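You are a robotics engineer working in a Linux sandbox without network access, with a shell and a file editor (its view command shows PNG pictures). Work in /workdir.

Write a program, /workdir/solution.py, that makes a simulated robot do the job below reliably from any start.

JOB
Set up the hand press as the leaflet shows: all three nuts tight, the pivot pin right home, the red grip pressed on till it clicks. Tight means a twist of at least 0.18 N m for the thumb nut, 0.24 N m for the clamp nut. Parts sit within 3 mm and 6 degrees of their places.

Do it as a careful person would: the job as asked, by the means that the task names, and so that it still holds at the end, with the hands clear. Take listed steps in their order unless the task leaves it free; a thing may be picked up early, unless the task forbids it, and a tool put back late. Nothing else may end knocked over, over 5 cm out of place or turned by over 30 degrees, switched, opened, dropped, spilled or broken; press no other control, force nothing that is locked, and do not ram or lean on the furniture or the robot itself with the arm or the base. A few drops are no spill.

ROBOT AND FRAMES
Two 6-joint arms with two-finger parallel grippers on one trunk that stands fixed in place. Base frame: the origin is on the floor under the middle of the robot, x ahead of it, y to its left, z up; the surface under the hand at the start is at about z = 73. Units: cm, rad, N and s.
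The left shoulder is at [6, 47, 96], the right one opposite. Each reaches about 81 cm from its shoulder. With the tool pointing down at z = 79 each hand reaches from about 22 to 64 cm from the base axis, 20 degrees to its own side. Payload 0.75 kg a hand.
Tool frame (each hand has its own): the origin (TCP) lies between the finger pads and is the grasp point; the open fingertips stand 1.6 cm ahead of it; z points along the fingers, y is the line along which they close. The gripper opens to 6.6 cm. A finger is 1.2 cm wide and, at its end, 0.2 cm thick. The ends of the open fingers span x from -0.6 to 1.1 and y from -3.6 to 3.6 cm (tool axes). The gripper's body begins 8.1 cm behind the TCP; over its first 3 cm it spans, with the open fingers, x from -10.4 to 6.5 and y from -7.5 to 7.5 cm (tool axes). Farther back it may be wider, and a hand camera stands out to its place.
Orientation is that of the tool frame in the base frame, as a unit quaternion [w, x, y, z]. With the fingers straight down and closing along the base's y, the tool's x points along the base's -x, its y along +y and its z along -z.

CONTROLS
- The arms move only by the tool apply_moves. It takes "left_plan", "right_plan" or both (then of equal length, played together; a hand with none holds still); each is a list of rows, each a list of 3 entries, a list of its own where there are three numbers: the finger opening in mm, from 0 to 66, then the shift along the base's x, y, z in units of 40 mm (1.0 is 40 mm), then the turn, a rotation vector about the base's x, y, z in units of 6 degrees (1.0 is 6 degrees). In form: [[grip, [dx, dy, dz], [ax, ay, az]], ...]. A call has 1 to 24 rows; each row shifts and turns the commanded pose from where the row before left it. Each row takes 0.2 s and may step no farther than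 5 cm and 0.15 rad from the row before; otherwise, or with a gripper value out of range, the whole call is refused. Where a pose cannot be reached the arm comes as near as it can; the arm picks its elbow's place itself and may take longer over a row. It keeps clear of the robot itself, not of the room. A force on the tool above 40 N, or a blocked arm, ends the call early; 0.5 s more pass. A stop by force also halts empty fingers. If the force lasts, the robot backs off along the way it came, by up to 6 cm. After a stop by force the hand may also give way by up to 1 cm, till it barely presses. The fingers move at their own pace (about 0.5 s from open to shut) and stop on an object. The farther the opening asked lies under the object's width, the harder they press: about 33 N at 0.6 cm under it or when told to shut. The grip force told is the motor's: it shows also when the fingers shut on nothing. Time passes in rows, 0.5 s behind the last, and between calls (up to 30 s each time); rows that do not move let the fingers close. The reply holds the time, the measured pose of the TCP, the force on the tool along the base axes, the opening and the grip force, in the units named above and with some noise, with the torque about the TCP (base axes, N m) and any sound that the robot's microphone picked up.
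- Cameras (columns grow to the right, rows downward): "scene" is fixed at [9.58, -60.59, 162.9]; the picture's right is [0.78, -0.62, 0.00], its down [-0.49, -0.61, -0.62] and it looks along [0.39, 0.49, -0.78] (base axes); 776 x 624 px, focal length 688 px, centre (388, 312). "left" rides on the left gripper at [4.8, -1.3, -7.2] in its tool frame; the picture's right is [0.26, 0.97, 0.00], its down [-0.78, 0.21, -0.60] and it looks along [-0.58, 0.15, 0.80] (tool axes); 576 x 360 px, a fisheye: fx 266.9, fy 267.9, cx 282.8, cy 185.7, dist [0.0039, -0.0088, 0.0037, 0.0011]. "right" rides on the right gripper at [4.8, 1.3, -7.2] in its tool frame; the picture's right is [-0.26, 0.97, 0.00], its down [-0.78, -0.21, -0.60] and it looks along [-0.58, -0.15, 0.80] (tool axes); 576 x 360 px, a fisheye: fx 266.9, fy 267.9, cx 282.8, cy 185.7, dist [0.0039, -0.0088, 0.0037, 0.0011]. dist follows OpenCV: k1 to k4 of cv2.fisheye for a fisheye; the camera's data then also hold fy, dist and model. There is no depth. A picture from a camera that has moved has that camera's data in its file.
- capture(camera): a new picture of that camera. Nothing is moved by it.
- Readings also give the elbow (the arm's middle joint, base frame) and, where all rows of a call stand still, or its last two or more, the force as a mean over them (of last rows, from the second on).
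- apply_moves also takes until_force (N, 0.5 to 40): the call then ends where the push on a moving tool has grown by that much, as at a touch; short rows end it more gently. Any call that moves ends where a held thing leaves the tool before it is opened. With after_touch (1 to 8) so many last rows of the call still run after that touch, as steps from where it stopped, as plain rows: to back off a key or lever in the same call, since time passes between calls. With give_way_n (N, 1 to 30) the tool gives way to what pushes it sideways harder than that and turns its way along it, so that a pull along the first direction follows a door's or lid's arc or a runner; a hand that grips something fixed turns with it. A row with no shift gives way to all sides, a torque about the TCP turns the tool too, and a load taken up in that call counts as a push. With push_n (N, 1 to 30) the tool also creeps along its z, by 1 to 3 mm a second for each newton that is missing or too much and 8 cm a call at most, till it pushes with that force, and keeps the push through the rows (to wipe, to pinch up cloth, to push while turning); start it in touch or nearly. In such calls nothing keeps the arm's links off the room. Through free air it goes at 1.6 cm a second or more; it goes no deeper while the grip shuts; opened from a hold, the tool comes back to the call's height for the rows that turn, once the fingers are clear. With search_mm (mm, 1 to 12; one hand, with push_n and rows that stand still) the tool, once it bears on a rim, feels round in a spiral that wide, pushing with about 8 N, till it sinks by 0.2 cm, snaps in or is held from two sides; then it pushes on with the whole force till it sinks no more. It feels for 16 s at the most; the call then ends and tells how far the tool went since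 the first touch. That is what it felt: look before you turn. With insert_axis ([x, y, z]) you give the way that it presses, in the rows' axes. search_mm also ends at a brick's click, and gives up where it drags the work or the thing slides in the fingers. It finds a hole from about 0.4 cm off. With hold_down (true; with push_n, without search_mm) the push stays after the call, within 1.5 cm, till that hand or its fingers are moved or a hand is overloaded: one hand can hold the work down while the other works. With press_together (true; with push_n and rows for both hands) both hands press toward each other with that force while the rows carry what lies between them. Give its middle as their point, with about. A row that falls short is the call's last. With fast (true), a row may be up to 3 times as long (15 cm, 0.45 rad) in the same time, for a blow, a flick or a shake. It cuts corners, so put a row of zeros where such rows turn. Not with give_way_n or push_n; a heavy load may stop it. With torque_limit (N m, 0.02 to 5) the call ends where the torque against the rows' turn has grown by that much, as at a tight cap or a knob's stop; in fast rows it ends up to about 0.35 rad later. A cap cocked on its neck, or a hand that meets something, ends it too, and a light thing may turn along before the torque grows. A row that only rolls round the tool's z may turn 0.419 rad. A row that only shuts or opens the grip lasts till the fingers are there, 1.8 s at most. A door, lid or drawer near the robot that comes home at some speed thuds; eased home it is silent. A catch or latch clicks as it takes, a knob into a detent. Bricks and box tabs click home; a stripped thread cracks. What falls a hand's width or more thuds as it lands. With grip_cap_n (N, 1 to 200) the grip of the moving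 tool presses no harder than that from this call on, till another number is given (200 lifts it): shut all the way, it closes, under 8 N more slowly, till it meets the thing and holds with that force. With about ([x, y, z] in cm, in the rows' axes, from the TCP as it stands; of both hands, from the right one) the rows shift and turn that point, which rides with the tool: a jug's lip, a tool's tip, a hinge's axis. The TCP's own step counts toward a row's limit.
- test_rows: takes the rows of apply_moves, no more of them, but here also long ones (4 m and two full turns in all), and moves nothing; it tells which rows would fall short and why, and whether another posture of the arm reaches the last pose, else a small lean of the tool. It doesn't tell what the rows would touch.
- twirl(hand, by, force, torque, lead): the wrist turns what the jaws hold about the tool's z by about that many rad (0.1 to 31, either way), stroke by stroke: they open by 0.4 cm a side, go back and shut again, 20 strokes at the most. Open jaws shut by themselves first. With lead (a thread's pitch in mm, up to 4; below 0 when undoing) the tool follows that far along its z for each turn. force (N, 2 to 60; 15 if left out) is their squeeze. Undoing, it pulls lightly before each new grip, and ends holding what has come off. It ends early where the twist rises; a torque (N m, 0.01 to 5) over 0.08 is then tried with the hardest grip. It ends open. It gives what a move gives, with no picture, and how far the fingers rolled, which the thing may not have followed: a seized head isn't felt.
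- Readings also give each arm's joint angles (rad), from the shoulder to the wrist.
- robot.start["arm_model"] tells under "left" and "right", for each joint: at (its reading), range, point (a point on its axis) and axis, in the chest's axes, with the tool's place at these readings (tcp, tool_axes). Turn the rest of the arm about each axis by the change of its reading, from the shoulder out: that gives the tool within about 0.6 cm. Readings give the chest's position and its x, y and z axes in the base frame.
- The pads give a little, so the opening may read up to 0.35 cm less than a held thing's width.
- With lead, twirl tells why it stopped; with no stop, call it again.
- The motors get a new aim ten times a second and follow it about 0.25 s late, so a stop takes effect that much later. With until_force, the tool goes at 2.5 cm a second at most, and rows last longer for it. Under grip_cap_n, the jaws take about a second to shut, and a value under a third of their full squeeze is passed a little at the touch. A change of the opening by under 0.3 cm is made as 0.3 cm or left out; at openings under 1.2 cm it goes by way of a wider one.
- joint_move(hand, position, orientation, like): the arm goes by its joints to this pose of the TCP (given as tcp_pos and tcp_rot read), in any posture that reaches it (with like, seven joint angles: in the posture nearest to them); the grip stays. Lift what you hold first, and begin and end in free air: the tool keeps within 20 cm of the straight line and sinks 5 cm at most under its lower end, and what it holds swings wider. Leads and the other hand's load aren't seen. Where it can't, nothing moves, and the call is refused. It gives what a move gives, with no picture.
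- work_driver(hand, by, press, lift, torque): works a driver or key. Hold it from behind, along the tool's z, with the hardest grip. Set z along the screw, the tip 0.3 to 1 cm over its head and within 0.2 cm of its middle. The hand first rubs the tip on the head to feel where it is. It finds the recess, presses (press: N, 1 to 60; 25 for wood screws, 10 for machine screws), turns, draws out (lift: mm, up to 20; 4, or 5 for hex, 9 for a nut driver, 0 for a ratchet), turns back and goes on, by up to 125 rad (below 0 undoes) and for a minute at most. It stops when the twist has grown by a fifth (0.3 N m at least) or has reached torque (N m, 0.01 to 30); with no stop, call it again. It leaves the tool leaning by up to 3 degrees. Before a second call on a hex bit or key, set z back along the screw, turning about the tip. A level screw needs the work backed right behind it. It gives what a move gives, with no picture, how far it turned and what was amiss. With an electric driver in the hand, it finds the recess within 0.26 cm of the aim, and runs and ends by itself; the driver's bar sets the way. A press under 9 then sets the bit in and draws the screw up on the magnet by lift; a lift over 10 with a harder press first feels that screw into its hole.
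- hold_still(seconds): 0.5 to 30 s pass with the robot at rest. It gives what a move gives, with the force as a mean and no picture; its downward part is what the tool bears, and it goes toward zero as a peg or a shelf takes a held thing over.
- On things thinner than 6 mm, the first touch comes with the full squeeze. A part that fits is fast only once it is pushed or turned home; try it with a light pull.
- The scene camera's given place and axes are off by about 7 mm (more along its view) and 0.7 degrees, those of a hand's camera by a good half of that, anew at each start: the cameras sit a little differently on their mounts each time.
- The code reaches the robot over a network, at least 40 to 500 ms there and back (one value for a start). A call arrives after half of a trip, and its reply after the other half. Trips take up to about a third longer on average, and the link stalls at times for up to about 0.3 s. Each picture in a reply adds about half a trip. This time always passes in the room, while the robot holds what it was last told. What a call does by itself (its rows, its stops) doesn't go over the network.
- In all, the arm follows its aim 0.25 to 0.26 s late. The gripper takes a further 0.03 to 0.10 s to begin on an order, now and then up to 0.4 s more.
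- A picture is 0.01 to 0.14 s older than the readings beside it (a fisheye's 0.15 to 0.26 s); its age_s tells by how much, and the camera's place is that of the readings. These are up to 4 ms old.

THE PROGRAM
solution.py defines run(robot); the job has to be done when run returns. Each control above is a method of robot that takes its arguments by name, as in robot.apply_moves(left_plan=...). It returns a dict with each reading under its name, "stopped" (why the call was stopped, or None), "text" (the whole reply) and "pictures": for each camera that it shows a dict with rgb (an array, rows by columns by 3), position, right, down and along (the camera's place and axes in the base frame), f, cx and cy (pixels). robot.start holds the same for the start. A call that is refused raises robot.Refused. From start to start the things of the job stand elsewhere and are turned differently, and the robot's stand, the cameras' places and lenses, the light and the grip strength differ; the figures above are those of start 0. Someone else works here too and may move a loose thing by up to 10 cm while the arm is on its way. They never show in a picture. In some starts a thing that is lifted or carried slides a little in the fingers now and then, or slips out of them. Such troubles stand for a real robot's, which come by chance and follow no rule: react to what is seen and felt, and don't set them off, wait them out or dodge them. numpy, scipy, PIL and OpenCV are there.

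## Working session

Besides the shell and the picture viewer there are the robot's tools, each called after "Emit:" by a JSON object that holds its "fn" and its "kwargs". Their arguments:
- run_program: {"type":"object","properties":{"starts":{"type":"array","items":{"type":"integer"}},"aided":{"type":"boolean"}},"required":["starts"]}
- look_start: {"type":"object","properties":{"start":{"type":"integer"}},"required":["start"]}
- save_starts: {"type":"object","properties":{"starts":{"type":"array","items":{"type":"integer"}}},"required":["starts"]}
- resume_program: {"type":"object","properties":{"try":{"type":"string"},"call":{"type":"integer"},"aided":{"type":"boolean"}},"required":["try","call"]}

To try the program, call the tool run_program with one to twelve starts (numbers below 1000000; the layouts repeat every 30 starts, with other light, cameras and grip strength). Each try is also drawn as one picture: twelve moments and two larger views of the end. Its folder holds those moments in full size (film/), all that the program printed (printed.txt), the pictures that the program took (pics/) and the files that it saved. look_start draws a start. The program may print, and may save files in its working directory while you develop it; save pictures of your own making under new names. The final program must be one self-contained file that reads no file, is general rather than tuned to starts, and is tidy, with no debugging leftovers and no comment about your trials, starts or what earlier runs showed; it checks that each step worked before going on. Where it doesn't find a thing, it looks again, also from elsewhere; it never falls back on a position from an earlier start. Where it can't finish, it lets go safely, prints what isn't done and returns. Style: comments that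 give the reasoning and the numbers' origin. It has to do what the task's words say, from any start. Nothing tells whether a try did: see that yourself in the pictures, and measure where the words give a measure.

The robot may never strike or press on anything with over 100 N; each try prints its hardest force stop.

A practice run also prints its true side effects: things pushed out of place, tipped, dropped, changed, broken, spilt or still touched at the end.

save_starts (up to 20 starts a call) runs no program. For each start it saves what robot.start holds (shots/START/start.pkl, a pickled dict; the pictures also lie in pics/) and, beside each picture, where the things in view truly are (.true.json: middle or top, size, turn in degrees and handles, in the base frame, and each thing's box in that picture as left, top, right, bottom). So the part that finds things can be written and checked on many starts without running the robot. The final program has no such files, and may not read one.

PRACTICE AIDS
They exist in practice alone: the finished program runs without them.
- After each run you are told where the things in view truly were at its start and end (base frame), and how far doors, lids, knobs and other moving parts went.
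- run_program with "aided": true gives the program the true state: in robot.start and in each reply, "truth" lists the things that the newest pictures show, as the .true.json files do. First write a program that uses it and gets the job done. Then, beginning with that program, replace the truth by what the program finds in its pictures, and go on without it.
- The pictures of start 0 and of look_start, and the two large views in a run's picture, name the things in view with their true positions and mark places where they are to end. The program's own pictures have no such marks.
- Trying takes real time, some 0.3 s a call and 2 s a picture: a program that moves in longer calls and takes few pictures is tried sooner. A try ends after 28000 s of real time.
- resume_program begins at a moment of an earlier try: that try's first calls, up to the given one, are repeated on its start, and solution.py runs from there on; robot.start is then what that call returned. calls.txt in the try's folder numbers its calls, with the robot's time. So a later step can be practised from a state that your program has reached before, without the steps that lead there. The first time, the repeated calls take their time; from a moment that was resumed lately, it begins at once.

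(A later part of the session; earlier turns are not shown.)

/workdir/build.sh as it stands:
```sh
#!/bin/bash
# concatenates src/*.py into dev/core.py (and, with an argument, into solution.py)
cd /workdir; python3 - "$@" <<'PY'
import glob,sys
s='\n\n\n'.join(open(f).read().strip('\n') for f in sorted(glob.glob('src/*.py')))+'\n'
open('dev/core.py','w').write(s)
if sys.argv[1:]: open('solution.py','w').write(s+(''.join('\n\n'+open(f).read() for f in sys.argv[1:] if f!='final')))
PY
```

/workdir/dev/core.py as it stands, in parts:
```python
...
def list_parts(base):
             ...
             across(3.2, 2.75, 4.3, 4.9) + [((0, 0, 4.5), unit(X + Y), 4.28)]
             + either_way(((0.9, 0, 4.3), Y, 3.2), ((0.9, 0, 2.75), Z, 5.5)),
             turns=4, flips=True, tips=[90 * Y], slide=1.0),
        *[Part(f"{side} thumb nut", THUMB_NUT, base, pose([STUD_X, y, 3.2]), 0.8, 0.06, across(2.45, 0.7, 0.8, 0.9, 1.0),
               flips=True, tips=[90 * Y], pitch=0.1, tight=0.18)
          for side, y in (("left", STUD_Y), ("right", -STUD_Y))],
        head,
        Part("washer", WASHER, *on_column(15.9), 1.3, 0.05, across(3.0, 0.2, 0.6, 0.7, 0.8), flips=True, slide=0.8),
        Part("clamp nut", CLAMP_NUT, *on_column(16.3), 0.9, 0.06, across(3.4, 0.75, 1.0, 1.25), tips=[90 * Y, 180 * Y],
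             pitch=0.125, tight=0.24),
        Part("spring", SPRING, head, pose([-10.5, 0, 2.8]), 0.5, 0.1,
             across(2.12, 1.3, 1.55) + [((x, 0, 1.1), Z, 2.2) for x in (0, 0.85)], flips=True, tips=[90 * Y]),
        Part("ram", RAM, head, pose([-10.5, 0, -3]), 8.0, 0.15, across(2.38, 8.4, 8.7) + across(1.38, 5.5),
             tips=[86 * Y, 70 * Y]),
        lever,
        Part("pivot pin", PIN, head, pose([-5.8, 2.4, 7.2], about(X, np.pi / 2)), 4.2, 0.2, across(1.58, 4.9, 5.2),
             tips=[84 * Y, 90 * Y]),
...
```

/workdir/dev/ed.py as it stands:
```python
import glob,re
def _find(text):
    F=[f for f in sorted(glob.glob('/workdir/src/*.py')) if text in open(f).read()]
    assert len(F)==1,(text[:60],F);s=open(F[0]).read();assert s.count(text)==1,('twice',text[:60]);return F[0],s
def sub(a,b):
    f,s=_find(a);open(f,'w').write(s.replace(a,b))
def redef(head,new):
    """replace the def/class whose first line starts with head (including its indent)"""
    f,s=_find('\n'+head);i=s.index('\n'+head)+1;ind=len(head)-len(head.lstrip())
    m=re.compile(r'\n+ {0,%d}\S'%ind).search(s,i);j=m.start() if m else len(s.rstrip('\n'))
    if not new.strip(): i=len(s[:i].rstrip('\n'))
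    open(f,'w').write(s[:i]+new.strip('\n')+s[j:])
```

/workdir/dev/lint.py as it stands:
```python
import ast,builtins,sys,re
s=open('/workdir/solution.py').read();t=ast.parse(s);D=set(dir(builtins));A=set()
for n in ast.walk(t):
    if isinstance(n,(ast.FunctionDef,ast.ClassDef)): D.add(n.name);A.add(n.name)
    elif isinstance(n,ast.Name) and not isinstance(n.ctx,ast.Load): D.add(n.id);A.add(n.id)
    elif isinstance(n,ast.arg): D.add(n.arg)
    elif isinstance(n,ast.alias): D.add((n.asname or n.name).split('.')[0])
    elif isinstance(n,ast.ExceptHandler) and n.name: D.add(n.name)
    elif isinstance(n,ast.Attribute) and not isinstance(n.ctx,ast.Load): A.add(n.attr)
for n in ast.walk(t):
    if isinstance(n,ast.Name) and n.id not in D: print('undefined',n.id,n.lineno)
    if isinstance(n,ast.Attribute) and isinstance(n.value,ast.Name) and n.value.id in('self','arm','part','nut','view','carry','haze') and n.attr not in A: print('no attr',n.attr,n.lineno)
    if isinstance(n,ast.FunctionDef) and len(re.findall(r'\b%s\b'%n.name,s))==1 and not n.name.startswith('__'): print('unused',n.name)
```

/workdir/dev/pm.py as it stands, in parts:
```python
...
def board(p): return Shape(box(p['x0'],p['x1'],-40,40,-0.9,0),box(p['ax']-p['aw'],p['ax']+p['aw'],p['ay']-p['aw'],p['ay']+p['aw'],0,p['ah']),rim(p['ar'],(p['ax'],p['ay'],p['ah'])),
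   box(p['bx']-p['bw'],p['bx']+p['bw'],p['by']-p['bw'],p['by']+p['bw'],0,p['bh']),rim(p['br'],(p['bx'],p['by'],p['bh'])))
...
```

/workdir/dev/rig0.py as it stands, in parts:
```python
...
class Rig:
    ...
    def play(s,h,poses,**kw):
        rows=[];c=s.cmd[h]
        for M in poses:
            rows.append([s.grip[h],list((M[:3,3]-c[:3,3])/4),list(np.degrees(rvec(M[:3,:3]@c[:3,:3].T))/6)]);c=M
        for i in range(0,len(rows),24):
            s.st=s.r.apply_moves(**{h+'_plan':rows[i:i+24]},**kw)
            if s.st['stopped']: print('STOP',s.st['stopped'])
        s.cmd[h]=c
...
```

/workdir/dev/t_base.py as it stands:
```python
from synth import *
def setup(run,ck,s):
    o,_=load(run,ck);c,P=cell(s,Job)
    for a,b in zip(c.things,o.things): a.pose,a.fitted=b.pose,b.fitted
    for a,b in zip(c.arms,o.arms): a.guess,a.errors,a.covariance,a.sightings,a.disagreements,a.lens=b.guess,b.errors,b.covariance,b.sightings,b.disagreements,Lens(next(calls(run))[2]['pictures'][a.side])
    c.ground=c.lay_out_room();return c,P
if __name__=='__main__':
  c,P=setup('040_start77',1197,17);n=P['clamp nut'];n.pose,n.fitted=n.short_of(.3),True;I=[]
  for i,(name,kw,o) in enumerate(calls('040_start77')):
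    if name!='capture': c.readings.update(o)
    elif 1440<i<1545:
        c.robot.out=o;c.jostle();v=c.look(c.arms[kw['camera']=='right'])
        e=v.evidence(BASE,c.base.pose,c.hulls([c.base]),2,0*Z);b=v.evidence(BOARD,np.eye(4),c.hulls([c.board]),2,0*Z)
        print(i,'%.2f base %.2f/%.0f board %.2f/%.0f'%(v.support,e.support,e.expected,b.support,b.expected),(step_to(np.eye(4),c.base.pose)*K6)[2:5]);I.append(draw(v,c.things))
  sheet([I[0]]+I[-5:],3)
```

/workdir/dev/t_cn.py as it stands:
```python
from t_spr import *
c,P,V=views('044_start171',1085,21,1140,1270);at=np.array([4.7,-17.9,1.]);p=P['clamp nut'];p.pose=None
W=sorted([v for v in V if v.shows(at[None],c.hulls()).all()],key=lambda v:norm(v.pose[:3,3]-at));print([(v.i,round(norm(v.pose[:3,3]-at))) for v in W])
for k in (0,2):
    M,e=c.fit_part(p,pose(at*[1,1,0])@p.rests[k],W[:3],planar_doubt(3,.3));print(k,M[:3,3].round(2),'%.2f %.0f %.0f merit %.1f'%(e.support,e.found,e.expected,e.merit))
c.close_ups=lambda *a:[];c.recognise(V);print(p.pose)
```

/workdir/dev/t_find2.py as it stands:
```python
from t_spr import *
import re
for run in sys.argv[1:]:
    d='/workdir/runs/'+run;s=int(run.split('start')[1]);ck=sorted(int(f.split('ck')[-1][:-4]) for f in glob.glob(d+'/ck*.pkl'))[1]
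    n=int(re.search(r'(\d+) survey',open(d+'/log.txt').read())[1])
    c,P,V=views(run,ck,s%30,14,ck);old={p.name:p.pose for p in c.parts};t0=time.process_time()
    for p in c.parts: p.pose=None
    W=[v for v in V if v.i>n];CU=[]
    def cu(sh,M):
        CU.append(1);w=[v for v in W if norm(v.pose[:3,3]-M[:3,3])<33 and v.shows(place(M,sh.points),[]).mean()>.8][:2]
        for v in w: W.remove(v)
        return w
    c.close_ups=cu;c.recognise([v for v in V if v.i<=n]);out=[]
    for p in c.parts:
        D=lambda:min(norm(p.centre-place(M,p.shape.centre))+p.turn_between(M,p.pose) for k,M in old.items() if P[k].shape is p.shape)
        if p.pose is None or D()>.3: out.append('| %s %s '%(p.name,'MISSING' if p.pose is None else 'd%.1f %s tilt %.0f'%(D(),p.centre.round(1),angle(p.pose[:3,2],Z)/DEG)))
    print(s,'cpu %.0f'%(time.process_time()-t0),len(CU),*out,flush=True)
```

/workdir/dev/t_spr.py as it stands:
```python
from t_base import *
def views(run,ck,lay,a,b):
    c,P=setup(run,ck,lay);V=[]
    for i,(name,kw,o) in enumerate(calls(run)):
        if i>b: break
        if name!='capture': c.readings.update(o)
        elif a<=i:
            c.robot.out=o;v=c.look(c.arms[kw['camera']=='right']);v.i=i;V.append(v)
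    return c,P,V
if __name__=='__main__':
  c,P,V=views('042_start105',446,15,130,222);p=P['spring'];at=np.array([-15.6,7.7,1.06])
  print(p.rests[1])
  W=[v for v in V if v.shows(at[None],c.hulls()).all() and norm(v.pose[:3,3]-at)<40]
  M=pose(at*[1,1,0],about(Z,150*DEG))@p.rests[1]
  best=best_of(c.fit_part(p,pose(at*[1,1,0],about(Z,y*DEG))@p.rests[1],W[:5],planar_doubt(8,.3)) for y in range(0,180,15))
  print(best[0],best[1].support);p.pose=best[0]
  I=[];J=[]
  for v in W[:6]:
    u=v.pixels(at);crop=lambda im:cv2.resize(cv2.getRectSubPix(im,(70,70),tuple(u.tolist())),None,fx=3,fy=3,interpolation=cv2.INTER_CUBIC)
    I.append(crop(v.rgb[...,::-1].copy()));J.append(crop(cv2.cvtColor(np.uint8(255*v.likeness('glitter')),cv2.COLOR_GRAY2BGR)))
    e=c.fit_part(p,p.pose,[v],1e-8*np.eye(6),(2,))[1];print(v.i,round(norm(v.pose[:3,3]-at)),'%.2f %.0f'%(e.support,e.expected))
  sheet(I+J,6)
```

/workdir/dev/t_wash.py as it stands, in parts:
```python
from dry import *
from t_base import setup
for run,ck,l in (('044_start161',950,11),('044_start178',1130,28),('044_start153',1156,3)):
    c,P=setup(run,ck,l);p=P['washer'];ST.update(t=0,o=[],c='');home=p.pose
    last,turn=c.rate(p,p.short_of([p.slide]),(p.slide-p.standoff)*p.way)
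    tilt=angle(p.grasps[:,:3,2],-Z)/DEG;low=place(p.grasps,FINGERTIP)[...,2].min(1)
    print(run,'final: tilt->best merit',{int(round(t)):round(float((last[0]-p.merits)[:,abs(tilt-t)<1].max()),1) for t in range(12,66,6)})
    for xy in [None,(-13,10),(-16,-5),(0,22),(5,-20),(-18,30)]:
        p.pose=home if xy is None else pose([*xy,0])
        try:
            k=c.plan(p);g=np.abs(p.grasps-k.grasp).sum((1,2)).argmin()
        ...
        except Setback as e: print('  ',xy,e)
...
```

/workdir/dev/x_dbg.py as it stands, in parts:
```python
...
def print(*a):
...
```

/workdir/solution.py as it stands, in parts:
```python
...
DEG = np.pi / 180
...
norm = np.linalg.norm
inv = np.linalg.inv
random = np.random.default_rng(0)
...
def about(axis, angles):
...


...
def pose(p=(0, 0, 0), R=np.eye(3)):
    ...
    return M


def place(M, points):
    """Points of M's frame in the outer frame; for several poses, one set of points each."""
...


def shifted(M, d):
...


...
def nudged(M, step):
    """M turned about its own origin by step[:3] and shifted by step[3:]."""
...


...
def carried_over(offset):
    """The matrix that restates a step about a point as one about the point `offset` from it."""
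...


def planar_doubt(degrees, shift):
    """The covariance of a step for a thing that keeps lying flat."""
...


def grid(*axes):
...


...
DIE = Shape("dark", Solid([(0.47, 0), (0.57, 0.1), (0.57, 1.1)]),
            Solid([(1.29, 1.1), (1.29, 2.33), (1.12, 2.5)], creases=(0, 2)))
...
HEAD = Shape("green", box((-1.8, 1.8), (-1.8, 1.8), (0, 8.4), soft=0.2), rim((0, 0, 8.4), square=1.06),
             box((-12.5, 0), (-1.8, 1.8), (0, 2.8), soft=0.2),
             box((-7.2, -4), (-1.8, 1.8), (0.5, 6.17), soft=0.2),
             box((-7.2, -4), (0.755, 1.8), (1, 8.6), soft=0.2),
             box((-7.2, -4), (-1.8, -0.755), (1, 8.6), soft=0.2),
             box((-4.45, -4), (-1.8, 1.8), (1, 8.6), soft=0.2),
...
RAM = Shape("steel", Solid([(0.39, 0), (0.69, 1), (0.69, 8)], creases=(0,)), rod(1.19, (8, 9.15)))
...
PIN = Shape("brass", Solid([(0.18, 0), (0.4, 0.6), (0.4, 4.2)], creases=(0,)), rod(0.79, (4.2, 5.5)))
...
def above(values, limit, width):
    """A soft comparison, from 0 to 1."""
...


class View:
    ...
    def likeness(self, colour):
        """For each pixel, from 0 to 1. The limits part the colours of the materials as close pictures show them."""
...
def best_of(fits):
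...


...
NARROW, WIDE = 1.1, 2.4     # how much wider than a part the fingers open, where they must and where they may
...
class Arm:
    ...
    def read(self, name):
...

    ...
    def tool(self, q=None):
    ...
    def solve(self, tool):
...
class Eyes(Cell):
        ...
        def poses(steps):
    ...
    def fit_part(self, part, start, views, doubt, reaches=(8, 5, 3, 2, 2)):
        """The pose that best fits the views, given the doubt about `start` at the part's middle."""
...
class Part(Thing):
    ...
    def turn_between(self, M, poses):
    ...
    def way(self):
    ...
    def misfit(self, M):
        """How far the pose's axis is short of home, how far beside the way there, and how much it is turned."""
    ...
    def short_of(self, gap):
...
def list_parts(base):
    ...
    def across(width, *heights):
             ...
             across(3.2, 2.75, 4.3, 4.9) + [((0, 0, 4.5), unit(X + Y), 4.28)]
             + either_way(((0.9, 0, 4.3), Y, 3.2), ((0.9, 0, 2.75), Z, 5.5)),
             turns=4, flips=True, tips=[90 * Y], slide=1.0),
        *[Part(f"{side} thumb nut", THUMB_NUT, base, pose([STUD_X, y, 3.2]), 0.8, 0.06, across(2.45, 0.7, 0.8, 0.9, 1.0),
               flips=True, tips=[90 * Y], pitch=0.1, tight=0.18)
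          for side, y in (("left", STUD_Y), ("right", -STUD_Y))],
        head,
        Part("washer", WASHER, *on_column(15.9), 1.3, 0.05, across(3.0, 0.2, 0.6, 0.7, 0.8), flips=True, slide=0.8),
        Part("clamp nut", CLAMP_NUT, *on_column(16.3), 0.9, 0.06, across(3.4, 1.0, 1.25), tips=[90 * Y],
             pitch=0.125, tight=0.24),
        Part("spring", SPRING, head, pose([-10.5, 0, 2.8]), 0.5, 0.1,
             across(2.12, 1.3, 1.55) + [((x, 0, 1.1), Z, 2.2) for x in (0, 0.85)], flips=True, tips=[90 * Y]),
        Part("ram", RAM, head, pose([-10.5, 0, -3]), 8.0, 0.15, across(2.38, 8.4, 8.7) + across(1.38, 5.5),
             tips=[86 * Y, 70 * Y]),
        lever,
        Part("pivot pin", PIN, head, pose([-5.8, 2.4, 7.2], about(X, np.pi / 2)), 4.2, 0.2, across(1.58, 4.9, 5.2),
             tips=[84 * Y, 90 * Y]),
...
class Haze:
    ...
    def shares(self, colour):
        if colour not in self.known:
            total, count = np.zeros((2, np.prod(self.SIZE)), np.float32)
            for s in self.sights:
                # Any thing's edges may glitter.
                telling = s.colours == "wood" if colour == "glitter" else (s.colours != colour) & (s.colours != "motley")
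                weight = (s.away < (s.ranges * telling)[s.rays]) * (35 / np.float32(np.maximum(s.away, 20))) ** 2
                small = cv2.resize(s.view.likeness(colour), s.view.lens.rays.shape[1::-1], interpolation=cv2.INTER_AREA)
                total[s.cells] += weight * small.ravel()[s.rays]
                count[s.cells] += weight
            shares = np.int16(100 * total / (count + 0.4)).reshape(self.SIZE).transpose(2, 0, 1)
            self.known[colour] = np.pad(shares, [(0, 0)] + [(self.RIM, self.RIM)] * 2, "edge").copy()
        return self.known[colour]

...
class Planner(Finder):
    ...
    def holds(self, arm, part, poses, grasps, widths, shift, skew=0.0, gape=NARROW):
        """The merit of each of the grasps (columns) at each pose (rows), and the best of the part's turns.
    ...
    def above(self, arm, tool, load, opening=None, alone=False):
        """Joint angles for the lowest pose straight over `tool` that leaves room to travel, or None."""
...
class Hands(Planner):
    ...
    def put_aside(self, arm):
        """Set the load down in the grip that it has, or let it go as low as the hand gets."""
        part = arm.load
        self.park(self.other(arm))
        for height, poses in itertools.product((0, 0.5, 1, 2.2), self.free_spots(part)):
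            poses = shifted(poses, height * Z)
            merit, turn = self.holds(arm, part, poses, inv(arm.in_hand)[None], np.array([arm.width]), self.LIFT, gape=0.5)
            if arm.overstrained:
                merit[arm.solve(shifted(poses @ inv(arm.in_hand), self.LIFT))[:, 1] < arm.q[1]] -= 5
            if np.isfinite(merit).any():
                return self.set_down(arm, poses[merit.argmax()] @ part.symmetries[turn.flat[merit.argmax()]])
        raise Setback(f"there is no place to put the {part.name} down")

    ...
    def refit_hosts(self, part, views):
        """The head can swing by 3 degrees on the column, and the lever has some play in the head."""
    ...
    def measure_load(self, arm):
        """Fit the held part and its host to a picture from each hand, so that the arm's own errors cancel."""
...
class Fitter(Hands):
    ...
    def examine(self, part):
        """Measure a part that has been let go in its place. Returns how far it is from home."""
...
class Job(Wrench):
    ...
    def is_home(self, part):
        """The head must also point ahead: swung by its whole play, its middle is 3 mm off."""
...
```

```bash
cd /workdir; cat > tmp/e1.py <<'E'
from ed import *
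sub('across(3.4, 0.75, 1.0, 1.25)','across(3.4, 1.0, 1.25)')
E
PYTHONPATH=dev python3 tmp/e1.py; ./build.sh
(for s in 1 3 5; do timeout 100 ./py t_all.py $s clamp; done > tmp/all1.txt 2>&1; ./dry 3 >> tmp/all1.txt 2>&1 ) & ./dry 12 26 ; wait; cat tmp/all1.txt; ./dbg && ./py lint.py | tail -n +5; ./build.sh final; awk 'length>125' solution.py | wc -l; python3 -c "import ast;ast.parse(open('solution.py').read())"; wc -l solution.py
```

```text
12 t1319 cpu57 column  17s|spacer rL 9s|l19|l8|r14|r7|l8|head lL 8s|l7|l5
26 t1289 cpu43 column  15s|spacer lL 4s|l19|l8|r14|r7|l8|l7|l5
5 clamp nut 0 [-9. 13.] L ok 2s
5 clamp nut 1 [-14. -10.] L ok 1s
5 clamp nut 2 [-14.  23.] lL ok 12s
7 clamp nut 0 [-6. 12.] L ok 1s
7 clamp nut 1 [-8. 24.] L ok 1s
7 clamp nut 2 [ -3. -13.] rR ok 12s
11 clamp nut 0 [-14.  22.] L ok 1s
11 clamp nut 1 [ -9. -20.] R ok 1s
11 clamp nut 2 [-12.  -5.] lL ok 11s
3 t1354 cpu58 column  16s|spacer lR 12s|l14|l7|r19|r8|l7|head lR 6s|r7|r5
undefined choose 2519
7
2394 solution.py
```

```bash
cd /workdir; awk 'length>122{print FNR": "length": "$0}' solution.py; head -22 solution.py; tail -n +41 src/a_math.py; cat src/b_kin.py; grep -n -i -E "run [0-9]|trial|start [0-9]|debug|truth|open\(|pickle|print" solution.py
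```

```text
1210: 123:                 starts = nudged(part.pose @ middle, random.multivariate_normal(np.zeros(6), 1.5 * doubt, 25)) @ inv(middle)
1211: 123:                 rival = self.fit_part(part, best_of(self.fit_part(part, M, views, doubt) for M in starts)[0], views, doubt)
1382: 123:              [((x, 0, z), Y, 2.2) for x in (0, -2.5, 2.5, -4, 4) for z in (0.8, 1.0)], turns=2, flips=True, tips=[90 * X]),
1427: 123:             view=view, cells=near[seen], away=np.uint8(away[near[seen]]), rays=np.uint16(pixels[seen] // 3 @ [1, columns]),
1692: 126:         low = abs(poses[0, 2, 2]) < 0.5 and place(poses[0], part.shape.vertices)[:, 2].max() < 1.7     # a fallen pin or lever
1705: 124:             roomy = sum(0.4 * self.clear(arm, q[good], part.finger_room, width[good] + more, [part], alone=True, beside=0.6)
1724: 124:                 merit[:, a, g], turn[:, a, g] = self.holds(arm, part, poses, part.grasps[g], part.widths[g], shift, *leeway)
1737: 124:         for rest in part.rests[1:2] if part.shape in (RAM, PIN) else part.rests[1::-1] if part.shape is DIE else part.rests:
1913: 123:         for length, bearing in grid([2.5, 5, 7.5, 10], np.arange(90, 271, 22.5) * DEG) if not self.parts[0].fitted else []:
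1927: 123:                     yield len(in_the_way) + 2 * abs(skew) + 2 / np.isfinite(merit).sum() + length / 20, way[-1], in_the_way
2024: 128:             starts = [host.pose @ pose(R=about(Z, yaw * DEG)) for yaw in ((0, 1.5, -1.5, 3, -3) if host.shape is HEAD else [0])]
2025: 127:             M, evidence = best_of(self.fit_part(host, M, views, planar_doubt(1, 0.1) + np.outer(swing, swing)) for M in starts)
2035: 126:         spread = carried_over(part.centre - tool[:3, 3]) @ np.kron(np.eye(2), tool[:3, :3]) * (play + np.repeat([0, 0.05], 3))
2136: 126:         doubt = block_diag(np.eye(3) * (part.plainness * DEG) ** 2, 0.1 ** 2 * np.eye(3) + 0.1 * np.outer(part.way, part.way))
2138: 129:                               for start in (part.pose, *part.short_of(np.arange(0, max(part.slide + 0.5, 7 * part.pitch), 0.3))))
2327: 127:         return gap < (0.1 if part.shape is PIN else 0.22) and (part.shape is not HEAD or part.misfit(part.pose)[2] < 2.3 * DEG)
import contextlib
import dataclasses
import functools
import itertools
import types

import cv2
import numpy as np
from scipy.linalg import block_diag
from scipy.spatial import ConvexHull, cKDTree
from scipy.spatial.transform import Rotation

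# Lengths are in cm, angles in rad, forces in N. A pose is a 4 x 4 matrix.
# The helpers take single values or stacks of them.

DEG = np.pi / 180
X, Y, Z = np.eye(3)
norm = np.linalg.norm
inv = np.linalg.inv
random = np.random.default_rng(0)




def about(axis, angles):
    cross = np.cross(np.eye(3), axis)
    return np.eye(3) + np.multiply.outer(np.sin(angles), cross) + np.multiply.outer(1 - np.cos(angles), cross @ cross)


def turn_onto(a, b):
    """The smallest rotation that takes direction a to direction b."""
    return rot(unit(np.cross(a, b)) * angle(a, b)[..., None])


def pose(p=(0, 0, 0), R=np.eye(3)):
    M = np.zeros(np.broadcast_shapes(np.shape(p)[:-1], R.shape[:-2]) + (4, 4))
    M[..., :3, :3], M[..., :3, 3], M[..., 3, 3] = R, p, 1
    return M


def place(M, points):
    """Points of M's frame in the outer frame; for several poses, one set of points each."""
    points = np.asarray(points, float)
    origin = M[..., :3, 3] if points.ndim == 1 else M[..., None, :3, 3]
    return points @ M[..., :3, :3].swapaxes(-1, -2) + origin


def shifted(M, d):
    return pose(d) @ M


def turned(M, R, pivot):
    return pose(pivot - R @ pivot, R) @ M


def nudged(M, step):
    """M turned about its own origin by step[:3] and shifted by step[3:]."""
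    return pose(M[..., :3, 3] + step[..., 3:], rot(step[..., :3]) @ M[..., :3, :3])


def step_to(A, B):
    """The step with nudged(A, step) == B."""
    turn = rotvec(B[..., :3, :3] @ A[..., :3, :3].swapaxes(-1, -2))
    return np.concatenate([turn, B[..., :3, 3] - A[..., :3, 3]], axis=-1)


def levelled(M):
    return pose(M[:3, 3] * [1, 1, 0], about(Z, rotvec(M[:3, :3])[2]))


def carried_over(offset):
    """The matrix that restates a step about a point as one about the point `offset` from it."""
    return np.block([[np.eye(3), np.zeros((3, 3))], [np.cross(offset, np.eye(3)), np.eye(3)]])


def planar_doubt(degrees, shift):
    """The covariance of a step for a thing that keeps lying flat."""
    return np.diag([2e-4, 2e-4, degrees * DEG, shift, shift, 2e-3]) ** 2


def grid(*axes):
    return np.stack(np.meshgrid(*axes, indexing="ij"), -1).reshape(-1, len(axes))
# ---------------------------------------------------------------- kinematics

# Link lengths as robot.start["arm_model"] gives them. Poses here are relative to the shoulder.
UPPER_ARM, FOREARM, WRIST_TO_TCP = 30.585, 30.0, 19.97
CRANK = 0.196           # the elbow stands this far ahead of the shoulder's zero
TOOL_AXES = np.array([[0, 0, 1], [0, 1, 0], [-1, 0, 0]])


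def links(q):
    """Elbow, wrist and tool pose at the joint angles q."""
    q = np.asarray(q).T
    waist = about(Z, q[0])
    elbow = (waist @ about(Y, q[1] + CRANK))[..., 2] * UPPER_ARM
    forearm = waist @ about(Y, q[1] + q[2] - np.pi / 2)
    wrist = elbow + forearm[..., 0] * FOREARM
    hand = forearm @ about(X, q[3]) @ about(Y, q[4]) @ about(X, q[5])
    return elbow, wrist, pose(wrist + hand[..., 0] * WRIST_TO_TCP, hand @ TOOL_AXES)


def forward(q):
    return links(q)[2]


def inverse(M):
    """Joint angles for a tool pose, with the elbow up; out of reach the elbow is straight."""
    x, y, z = (M[..., :3, 3] - M[..., :3, 2] * WRIST_TO_TCP).T
    span = x * x + y * y + z * z - UPPER_ARM ** 2 - FOREARM ** 2
    bend = np.arccos(np.clip(span / (2 * UPPER_ARM * FOREARM), -1, 1))
    rise = np.arctan2(FOREARM * np.sin(bend), UPPER_ARM + FOREARM * np.cos(bend))
    waist, lean = np.arctan2(y, x), np.arctan2(np.hypot(x, y), z) - rise
    W = about(Y, np.pi / 2 - lean - bend) @ about(Z, -waist) @ M[..., :3, :3] @ TOOL_AXES.T
    return np.stack([waist, lean - CRANK, bend + CRANK, np.arctan2(W[..., 1, 0], -W[..., 2, 0]),
                     np.arccos(np.clip(W[..., 0, 0], -1, 1)), np.arctan2(W[..., 0, 1], W[..., 0, 2])], -1)


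def jacobian(poses_of, x):
    """The steps of a pose for unit changes of the numbers x, as columns."""
    return step_to(poses_of(x), poses_of(x + 1e-5 * np.eye(len(x)))).T / 1e-5
594:    Joint angles q are always as the motors read them. The truth differs by 18 fixed errors: of
700:        trials = self.errors + 1e-5 * np.eye(19, 18, -1)
701:        cameras = self.camera(np.repeat(qs, 19, axis=0), np.tile(trials, (len(qs), 1)))
2355:                print(f"Setback: {setback}.")
2381:            print("The press is set up.")
2383:            print("Not done: " + "; ".join(step[0] for step in to_do) + ".")
```

```bash
cd /workdir; cp solution.py tmp/before.py; cat build.sh; cat > tmp/wrap.py <<'E'
import glob,re
# break over-long lines inside brackets, at the outermost comma / keyword; aligned with the opening bracket
def wrap(lines):
    out=[];stack=[]
    for line in lines:
        code=line;cands=[];st=list(stack);q=None;cm=None
        for i,ch in enumerate(line):
            if q:
                if ch==q: q=None
                continue
            if ch=='"': q=ch
            elif ch=='#': cm=i;break
            elif ch in '([{': st.append(i+1)
            elif ch in ')]}' and st: st.pop()
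            elif ch==' ' and st and 55<i<=120:
                for k,(kw,pen) in enumerate((('for ',0),('if ',.2),('else ',.2),('and ',.2),('or ',.2),('+ ',.6),('* ',.7),('@ ',.8),('& ',.5))):
                    if line[i+1:].startswith(kw): cands.append((len(st)+pen,-i,i,st[-1]))
                if line[i-1]==',': cands.append((len(st)+.3,-i,i,st[-1]))
        stack=st if not line.strip().startswith(('"""','#')) else stack
        if len(line)>120:
            cands=[c for c in cands if c[3]+len(line)-c[2]-1<=120]
            if cands and cm is None and (not st or st[-1]<=min(cands)[2]):
                _,_,i,ind=min(cands);new=[line[:i],' '*ind+line[i+1:]];out+=new;print('\n'.join(new));continue
            print('LEFT',line)
        out.append(line)
    return out
for f in sorted(glob.glob('src/*.py')):
    L=open(f).read().split('\n');open(f,'w').write('\n'.join(wrap(L)))
E
cp -r src bak/src_prewrap; python3 tmp/wrap.py; ./build.sh final; python3 -c "
import ast;print(ast.dump(ast.parse(open('solution.py').read()))==ast.dump(ast.parse(open('tmp/before.py').read())))"
```

```text
#!/bin/bash
# concatenates src/*.py into dev/core.py (and, with an argument, into solution.py)
cd /workdir; python3 - "$@" <<'PY'
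import glob,sys
s='\n\n\n'.join(open(f).read().strip('\n') for f in sorted(glob.glob('src/*.py')))+'\n'
open('dev/core.py','w').write(s)
if sys.argv[1:]: open('solution.py','w').write(s+(''.join('\n\n'+open(f).read() for f in sys.argv[1:] if f!='final')))
PY
            return np.maximum(grey * above(-light, 0.1, 0.2),
                              neutral * above(-light, 1, 0.15) * above(-warm, -0.2, 0.1))
            drift = random.normal(size=6) * [0.5, 0.5, 1, 1, 1,
                                             1] + upward + random.random(6) * (arm.parked - branch[-1])
                starts = nudged(part.pose @ middle, random.multivariate_normal(np.zeros(6), 1.5 * doubt,
                                                                               25)) @ inv(middle)
                rival = self.fit_part(part, best_of(self.fit_part(part, M, views, doubt) for M in starts)[0], views,
                                      doubt)
        outward = about(Z, random.uniform(0, 2 * np.pi, count)) @ about(Y,
                                                                        -random.uniform(*elevations, count) * DEG) @ X
        i, k = np.unravel_index((turns[:, 2] @ np.array(self.rests)[:, 2, :3].T).argmax(),
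                                (len(turns), len(self.rests)))
        return -shift @ self.way, norm(np.cross(shift, self.way)), tilt if self.round else self.turn_between(M,
                                                                                                             self.goal)
             [((x, 0, z), Y, 2.2) for x in (0, -2.5, 2.5, -4, 4) for z in (0.8, 1.0)], turns=2, flips=True,
             tips=[90 * X]),
        *[Part(f"{side} thumb nut", THUMB_NUT, base, pose([STUD_X, y, 3.2]), 0.8, 0.06,
               across(2.45, 0.7, 0.8, 0.9, 1.0),
            view=view, cells=near[seen], away=np.uint8(away[near[seen]]),
                                                 rays=np.uint16(pixels[seen] // 3 @ [1, columns]),
LEFT                 telling = s.colours == "wood" if colour == "glitter" else (s.colours != colour) & (s.colours != "motley")
LEFT         low = abs(poses[0, 2, 2]) < 0.5 and place(poses[0], part.shape.vertices)[:, 2].max() < 1.7     # a fallen pin or lever
            roomy = sum(0.4 * self.clear(arm, q[good], part.finger_room, width[good] + more, [part], alone=True,
                                         beside=0.6)
                merit[:, a, g], turn[:, a, g] = self.holds(arm, part, poses, part.grasps[g], part.widths[g], shift,
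                                                           *leeway)
        for rest in part.rests[1:2] if part.shape in (RAM,
                                                      PIN) else part.rests[1::-1] if part.shape is DIE else part.rests:
                merit[i, a, g] -= np.where(weak & rising, np.inf,
                                           (0.4 + weak) * np.abs(after - before).max(1, initial=0))
        for length, bearing in grid([2.5, 5, 7.5, 10], np.arange(90, 271, 22.5)
                                    * DEG) if not self.parts[0].fitted else []:
LEFT                     yield len(in_the_way) + 2 * abs(skew) + 2 / np.isfinite(merit).sum() + length / 20, way[-1], in_the_way
            merit, turn = self.holds(arm, part, poses, inv(arm.in_hand)[None], np.array([arm.width]), self.LIFT,
                                     gape=0.5)
            starts = [host.pose @ pose(R=about(Z, yaw * DEG))
                      for yaw in ((0, 1.5, -1.5, 3, -3) if host.shape is HEAD else [0])]
            M, evidence = best_of(self.fit_part(host, M, views, planar_doubt(1, 0.1) + np.outer(swing, swing))
                                  for M in starts)
        spread = carried_over(part.centre - tool[:3, 3]) @ np.kron(np.eye(2),
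                                                                   tool[:3, :3]) * (play + np.repeat([0, 0.05], 3))
        doubt = block_diag(np.eye(3) * (part.plainness * DEG) ** 2,
                           0.1 ** 2 * np.eye(3) + 0.1 * np.outer(part.way, part.way))
                              for start in (part.pose, *part.short_of(np.arange(0, max(part.slide + 0.5,
                                                                                       7 * part.pitch), 0.3))))
        return gap < (0.1 if part.shape is PIN else 0.22) and (part.shape is not HEAD
                                                               or part.misfit(part.pose)[2] < 2.3 * DEG)
True
```

```bash
cd /workdir; cp bak/src_prewrap/* src/; cat > tmp/e1.py <<'E'
from ed import *
sub('''            return np.maximum(grey * above(-light, 0.1, 0.2), neutral''','''            return np.maximum(grey * above(-light, 0.1, 0.2),
                              neutral''')
sub('''            drift = random.normal(size=6) * [0.5, 0.5, 1, 1, 1, 1] + upward +''','''            scatter = random.normal(size=6) * [0.5, 0.5, 1, 1, 1, 1]
            drift = scatter + upward +''')
sub('''                starts = nudged(part.pose @ middle, random.multivariate_normal(np.zeros(6), 1.5 * doubt, 25)) @ inv(middle)
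                rival = self.fit_part(part, best_of(self.fit_part(part, M, views, doubt) for M in starts)[0], views, doubt)
''','''                steps = random.multivariate_normal(np.zeros(6), 1.5 * doubt, 25)
                starts = nudged(part.pose @ middle, steps) @ inv(middle)
                rough, _ = best_of(self.fit_part(part, M, views, doubt) for M in starts)
                rival = self.fit_part(part, rough, views, doubt)
''')
sub('''        outward = about(Z, random.uniform(0, 2 * np.pi, count)) @ about(Y, -random.uniform(*elevations, count) * DEG) @ X
''','''        bearings = random.uniform(0, 2 * np.pi, count)
        outward = about(Z, bearings) @ about(Y, -random.uniform(*elevations, count) * DEG) @ X
''')
sub('''        i, k = np.unravel_index((turns[:, 2] @ np.array(self.rests)[:, 2, :3].T).argmax(), (len(turns), len(self.rests)))
''','''        likeness = turns[:, 2] @ np.array(self.rests)[:, 2, :3].T
        i, k = np.unravel_index(likeness.argmax(), likeness.shape)
''')
sub('''        return -shift @ self.way, norm(np.cross(shift, self.way)), tilt if self.round else self.turn_between(M, self.goal)
''','''        turn = tilt if self.round else self.turn_between(M, self.goal)
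        return -shift @ self.way, norm(np.cross(shift, self.way)), turn
''')
sub('''for z in (0.8, 1.0)], turns=2, flips=True''','''for z in (0.8, 1.0)],
             turns=2, flips=True''')
sub('''0.8, 0.06, across(2.45, 0.7, 0.8, 0.9, 1.0),
               flips=True''','''0.8, 0.06,
               across(2.45, 0.7, 0.8, 0.9, 1.0), flips=True''')
sub('''np.uint8(away[near[seen]]), rays''','''np.uint8(away[near[seen]]),
            rays''')
sub('''                # Any thing's edges may glitter.
                telling = s.colours == "wood" if colour == "glitter" else (s.colours != colour) & (s.colours != "motley")
''','''                telling = (s.colours != colour) & (s.colours != "motley")
                if colour == "glitter":     # as any thing's edges may
                    telling = s.colours == "wood"
''')
sub('''        low = abs(poses[0, 2, 2]) < 0.5 and place(poses[0], part.shape.vertices)[:, 2].max() < 1.7     # a fallen pin or lever
''','''        # A fallen pin or lever lies so low that tilted fingers must all but touch the board.
        low = abs(poses[0, 2, 2]) < 0.5 and place(poses[0], part.shape.vertices)[:, 2].max() < 1.7
''')
sub('''[part], alone=True, beside=0.6)
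                        for more in (gape, WIDE))''','''[part],
                                         alone=True, beside=0.6) for more in (gape, WIDE))''')
sub('''                merit[:, a, g], turn[:, a, g] = self.holds(arm, part, poses, part.grasps[g], part.widths[g], shift, *leeway)
''','''                grasps, widths = part.grasps[g], part.widths[g]
                merit[:, a, g], turn[:, a, g] = self.holds(arm, part, poses, grasps, widths, shift, *leeway)
''')
sub('''        for rest in part.rests[1:2] if part.shape in (RAM, PIN) else part.rests[1::-1] if part.shape is DIE else part.rests:
''','''        rests = part.rests[1:2] if part.shape in (RAM, PIN) else part.rests[1::-1] if part.shape is DIE else part.rests
        for rest in rests:
''')
sub('''                merit[i, a, g] -= np.where(weak & rising, np.inf, (0.4 + weak) * np.abs(after - before).max(1, initial=0))
''','''                travel = np.abs(after - before).max(1, initial=0)
                merit[i, a, g] -= np.where(weak & rising, np.inf, (0.4 + weak) * travel)
''')
sub('''        for length, bearing in grid([2.5, 5, 7.5, 10], np.arange(90, 271, 22.5) * DEG) if not self.parts[0].fitted else []:
''','''        if self.parts[0].fitted:
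            return
        for length, bearing in grid([2.5, 5, 7.5, 10], np.arange(90, 271, 22.5) * DEG):
''')
sub('''                    yield len(in_the_way) + 2 * abs(skew) + 2 / np.isfinite(merit).sum() + length / 20, way[-1], in_the_way
''','''                    cost = len(in_the_way) + 2 * abs(skew) + 2 / np.isfinite(merit).sum() + length / 20
                    yield cost, way[-1], in_the_way
''')
sub('''            poses = shifted(poses, height * Z)
            merit, turn = self.holds(arm, part, poses, inv(arm.in_hand)[None], np.array([arm.width]), self.LIFT, gape=0.5)
            if arm.overstrained:
                merit[arm.solve(shifted(poses @ inv(arm.in_hand), self.LIFT))''','''            poses, grasp = shifted(poses, height * Z), inv(arm.in_hand)
            merit, turn = self.holds(arm, part, poses, grasp[None], np.array([arm.width]), self.LIFT, gape=0.5)
            if arm.overstrained:
                merit[arm.solve(shifted(poses @ grasp, self.LIFT))''')
sub('''            starts = [host.pose @ pose(R=about(Z, yaw * DEG)) for yaw in ((0, 1.5, -1.5, 3, -3) if host.shape is HEAD else [0])]
            M, evidence = best_of(self.fit_part(host, M, views, planar_doubt(1, 0.1) + np.outer(swing, swing)) for M in starts)
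''','''            doubt = planar_doubt(1, 0.1) + np.outer(swing, swing)
            yaws = (0, 1.5, -1.5, 3, -3) if host.shape is HEAD else [0]
            starts = [host.pose @ pose(R=about(Z, yaw * DEG)) for yaw in yaws]
            M, evidence = best_of(self.fit_part(host, M, views, doubt) for M in starts)
''')
sub('''        spread = carried_over(part.centre - tool[:3, 3]) @ np.kron(np.eye(2), tool[:3, :3]) * (play + np.repeat([0, 0.05], 3))
''','''        play[3:] += 0.05
        spread = carried_over(part.centre - tool[:3, 3]) @ np.kron(np.eye(2), tool[:3, :3]) * play
''')
sub('''        doubt = block_diag(np.eye(3) * (part.plainness * DEG) ** 2, 0.1 ** 2 * np.eye(3) + 0.1 * np.outer(part.way, part.way))
        M, evidence = best_of(self.fit_part(part, start, views, doubt)
                              for start in (part.pose, *part.short_of(np.arange(0, max(part.slide + 0.5, 7 * part.pitch), 0.3))))
''','''        doubt = block_diag(np.eye(3) * (part.plainness * DEG) ** 2,
                           0.1 ** 2 * np.eye(3) + 0.1 * np.outer(part.way, part.way))
        gaps = np.arange(0, max(part.slide + 0.5, 7 * part.pitch), 0.3)
        M, evidence = best_of(self.fit_part(part, start, views, doubt) for start in (part.pose, *part.short_of(gaps)))
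''')
sub('''        return gap < (0.1 if part.shape is PIN else 0.22) and (part.shape is not HEAD or part.misfit(part.pose)[2] < 2.3 * DEG)
''','''        swung = part.shape is HEAD and part.misfit(part.pose)[2] > 2.3 * DEG
        return gap < (0.1 if part.shape is PIN else 0.22) and not swung
''')
sub('import contextlib\n','''"""Sets up the hand press.

The hand cameras find the press and its parts by fitting their known shapes to the pictures. Each
picture also tells where its camera is, which calibrates that arm. The parts are then fitted in the
leaflet's order: each is gripped, measured in the fingers by both cameras, fed into its place and
looked at there. A step that goes wrong raises a Setback; the hands are then emptied, what has gone
astray is searched for, and the step is tried again.
"""
import contextlib
''')
E
PYTHONPATH=dev python3 tmp/e1.py; ./dbg && ./py lint.py | tail -n +5; ./build.sh final; awk 'length>120' solution.py; (./dry 12; ./py t_cn.py) & ./py t_find2.py 047_start203; ./py t_wash.py 2>&1 | tail -4; ./py t_ml.py 2>&1 | tail -3; wait
```

```text
undefined choose 2549
203 cpu 19 0
12 t1319 cpu53 column  14s|spacer rL 8s|l19|l8|r14|r7|l8|head lL 8s|l7|l5
   (-16, -5) right True tilt 42 low 0.08 merit 0.79 gape 1.1 [5.27 0.05]
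   (0, 22) left False tilt 18 low 0.14 merit 0.91 gape 1.1 [-18.  -2.]
   (5, -20) right True tilt 42 low 0.08 merit 0.79 gape 1.1 [5.27 0.05]
   (-18, 30) left False tilt 24 low 0.10 merit 0.83 gape 1.1 [-18.  -4.]
[(1215, 23), (1232, 23), (1249, 33)]
0 [  4.66 -17.96   0.  ] 0.72 73 100 merit 43.1
2 [  4.66 -17.97   2.  ] 0.77 94 121 merit 58.0
[[ -1.    -0.01  -0.08   4.68]
 [ -0.02   0.99   0.12 -18.03]
 [  0.08   0.13  -0.99   2.15]
 [  0.     0.     0.     1.  ]]
174 1859 pivot | 0.1s 56/2 54/4 55/1 51/2 56/1 | 1.7s 57/2 57/1 56/2 51/2 59/1
174 1867 pivot | 0.1s 57/1 53/1 54/1 56/1 52/0 | 2.1s 56/1 56/0 57/1 54/1 54/1
171 1112 clamp | 0.1s 64/1 63/1 63/1 65/1 63/1 | 1.5s 62/1 65/1 63/1 63/1 65/1
```

```bash
cd /workdir; cat > dev/t_x.py <<'E'
from t_spr import *
c,P,V=views('044_start171',1085,21,1085,1116);p=P['clamp nut'];a=c.arms[0]
c.close_ups=lambda *k:V[-2:];print(c.examine(P['head']),c.is_home(P['head']));c.refit_hosts(P['spring'],V[-2:])
it=iter(V[-2:]);c.look=lambda a:next(it);a.load=p;p.pose=p.short_of(1.9)
try: print(c.measure_load(a)[1].support)
except Setback as e: print(e)
a.in_hand=inv(p.grasps[len(p.grasps)//12]);c.park=lambda a:0;c.set_down=lambda a,M:print(M[:3,3]);c.put_aside(a)
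E
./py t_x.py; cp solution.py bak/solution_run048.py; cp -r src bak/src_run048; md5sum solution.py
```

```text
0.02622690943986241 True
0.6517953709239184
[-4.  14.   0.5]
ee57ada9ca65f348070c0c28f8f2cccd  solution.py
```

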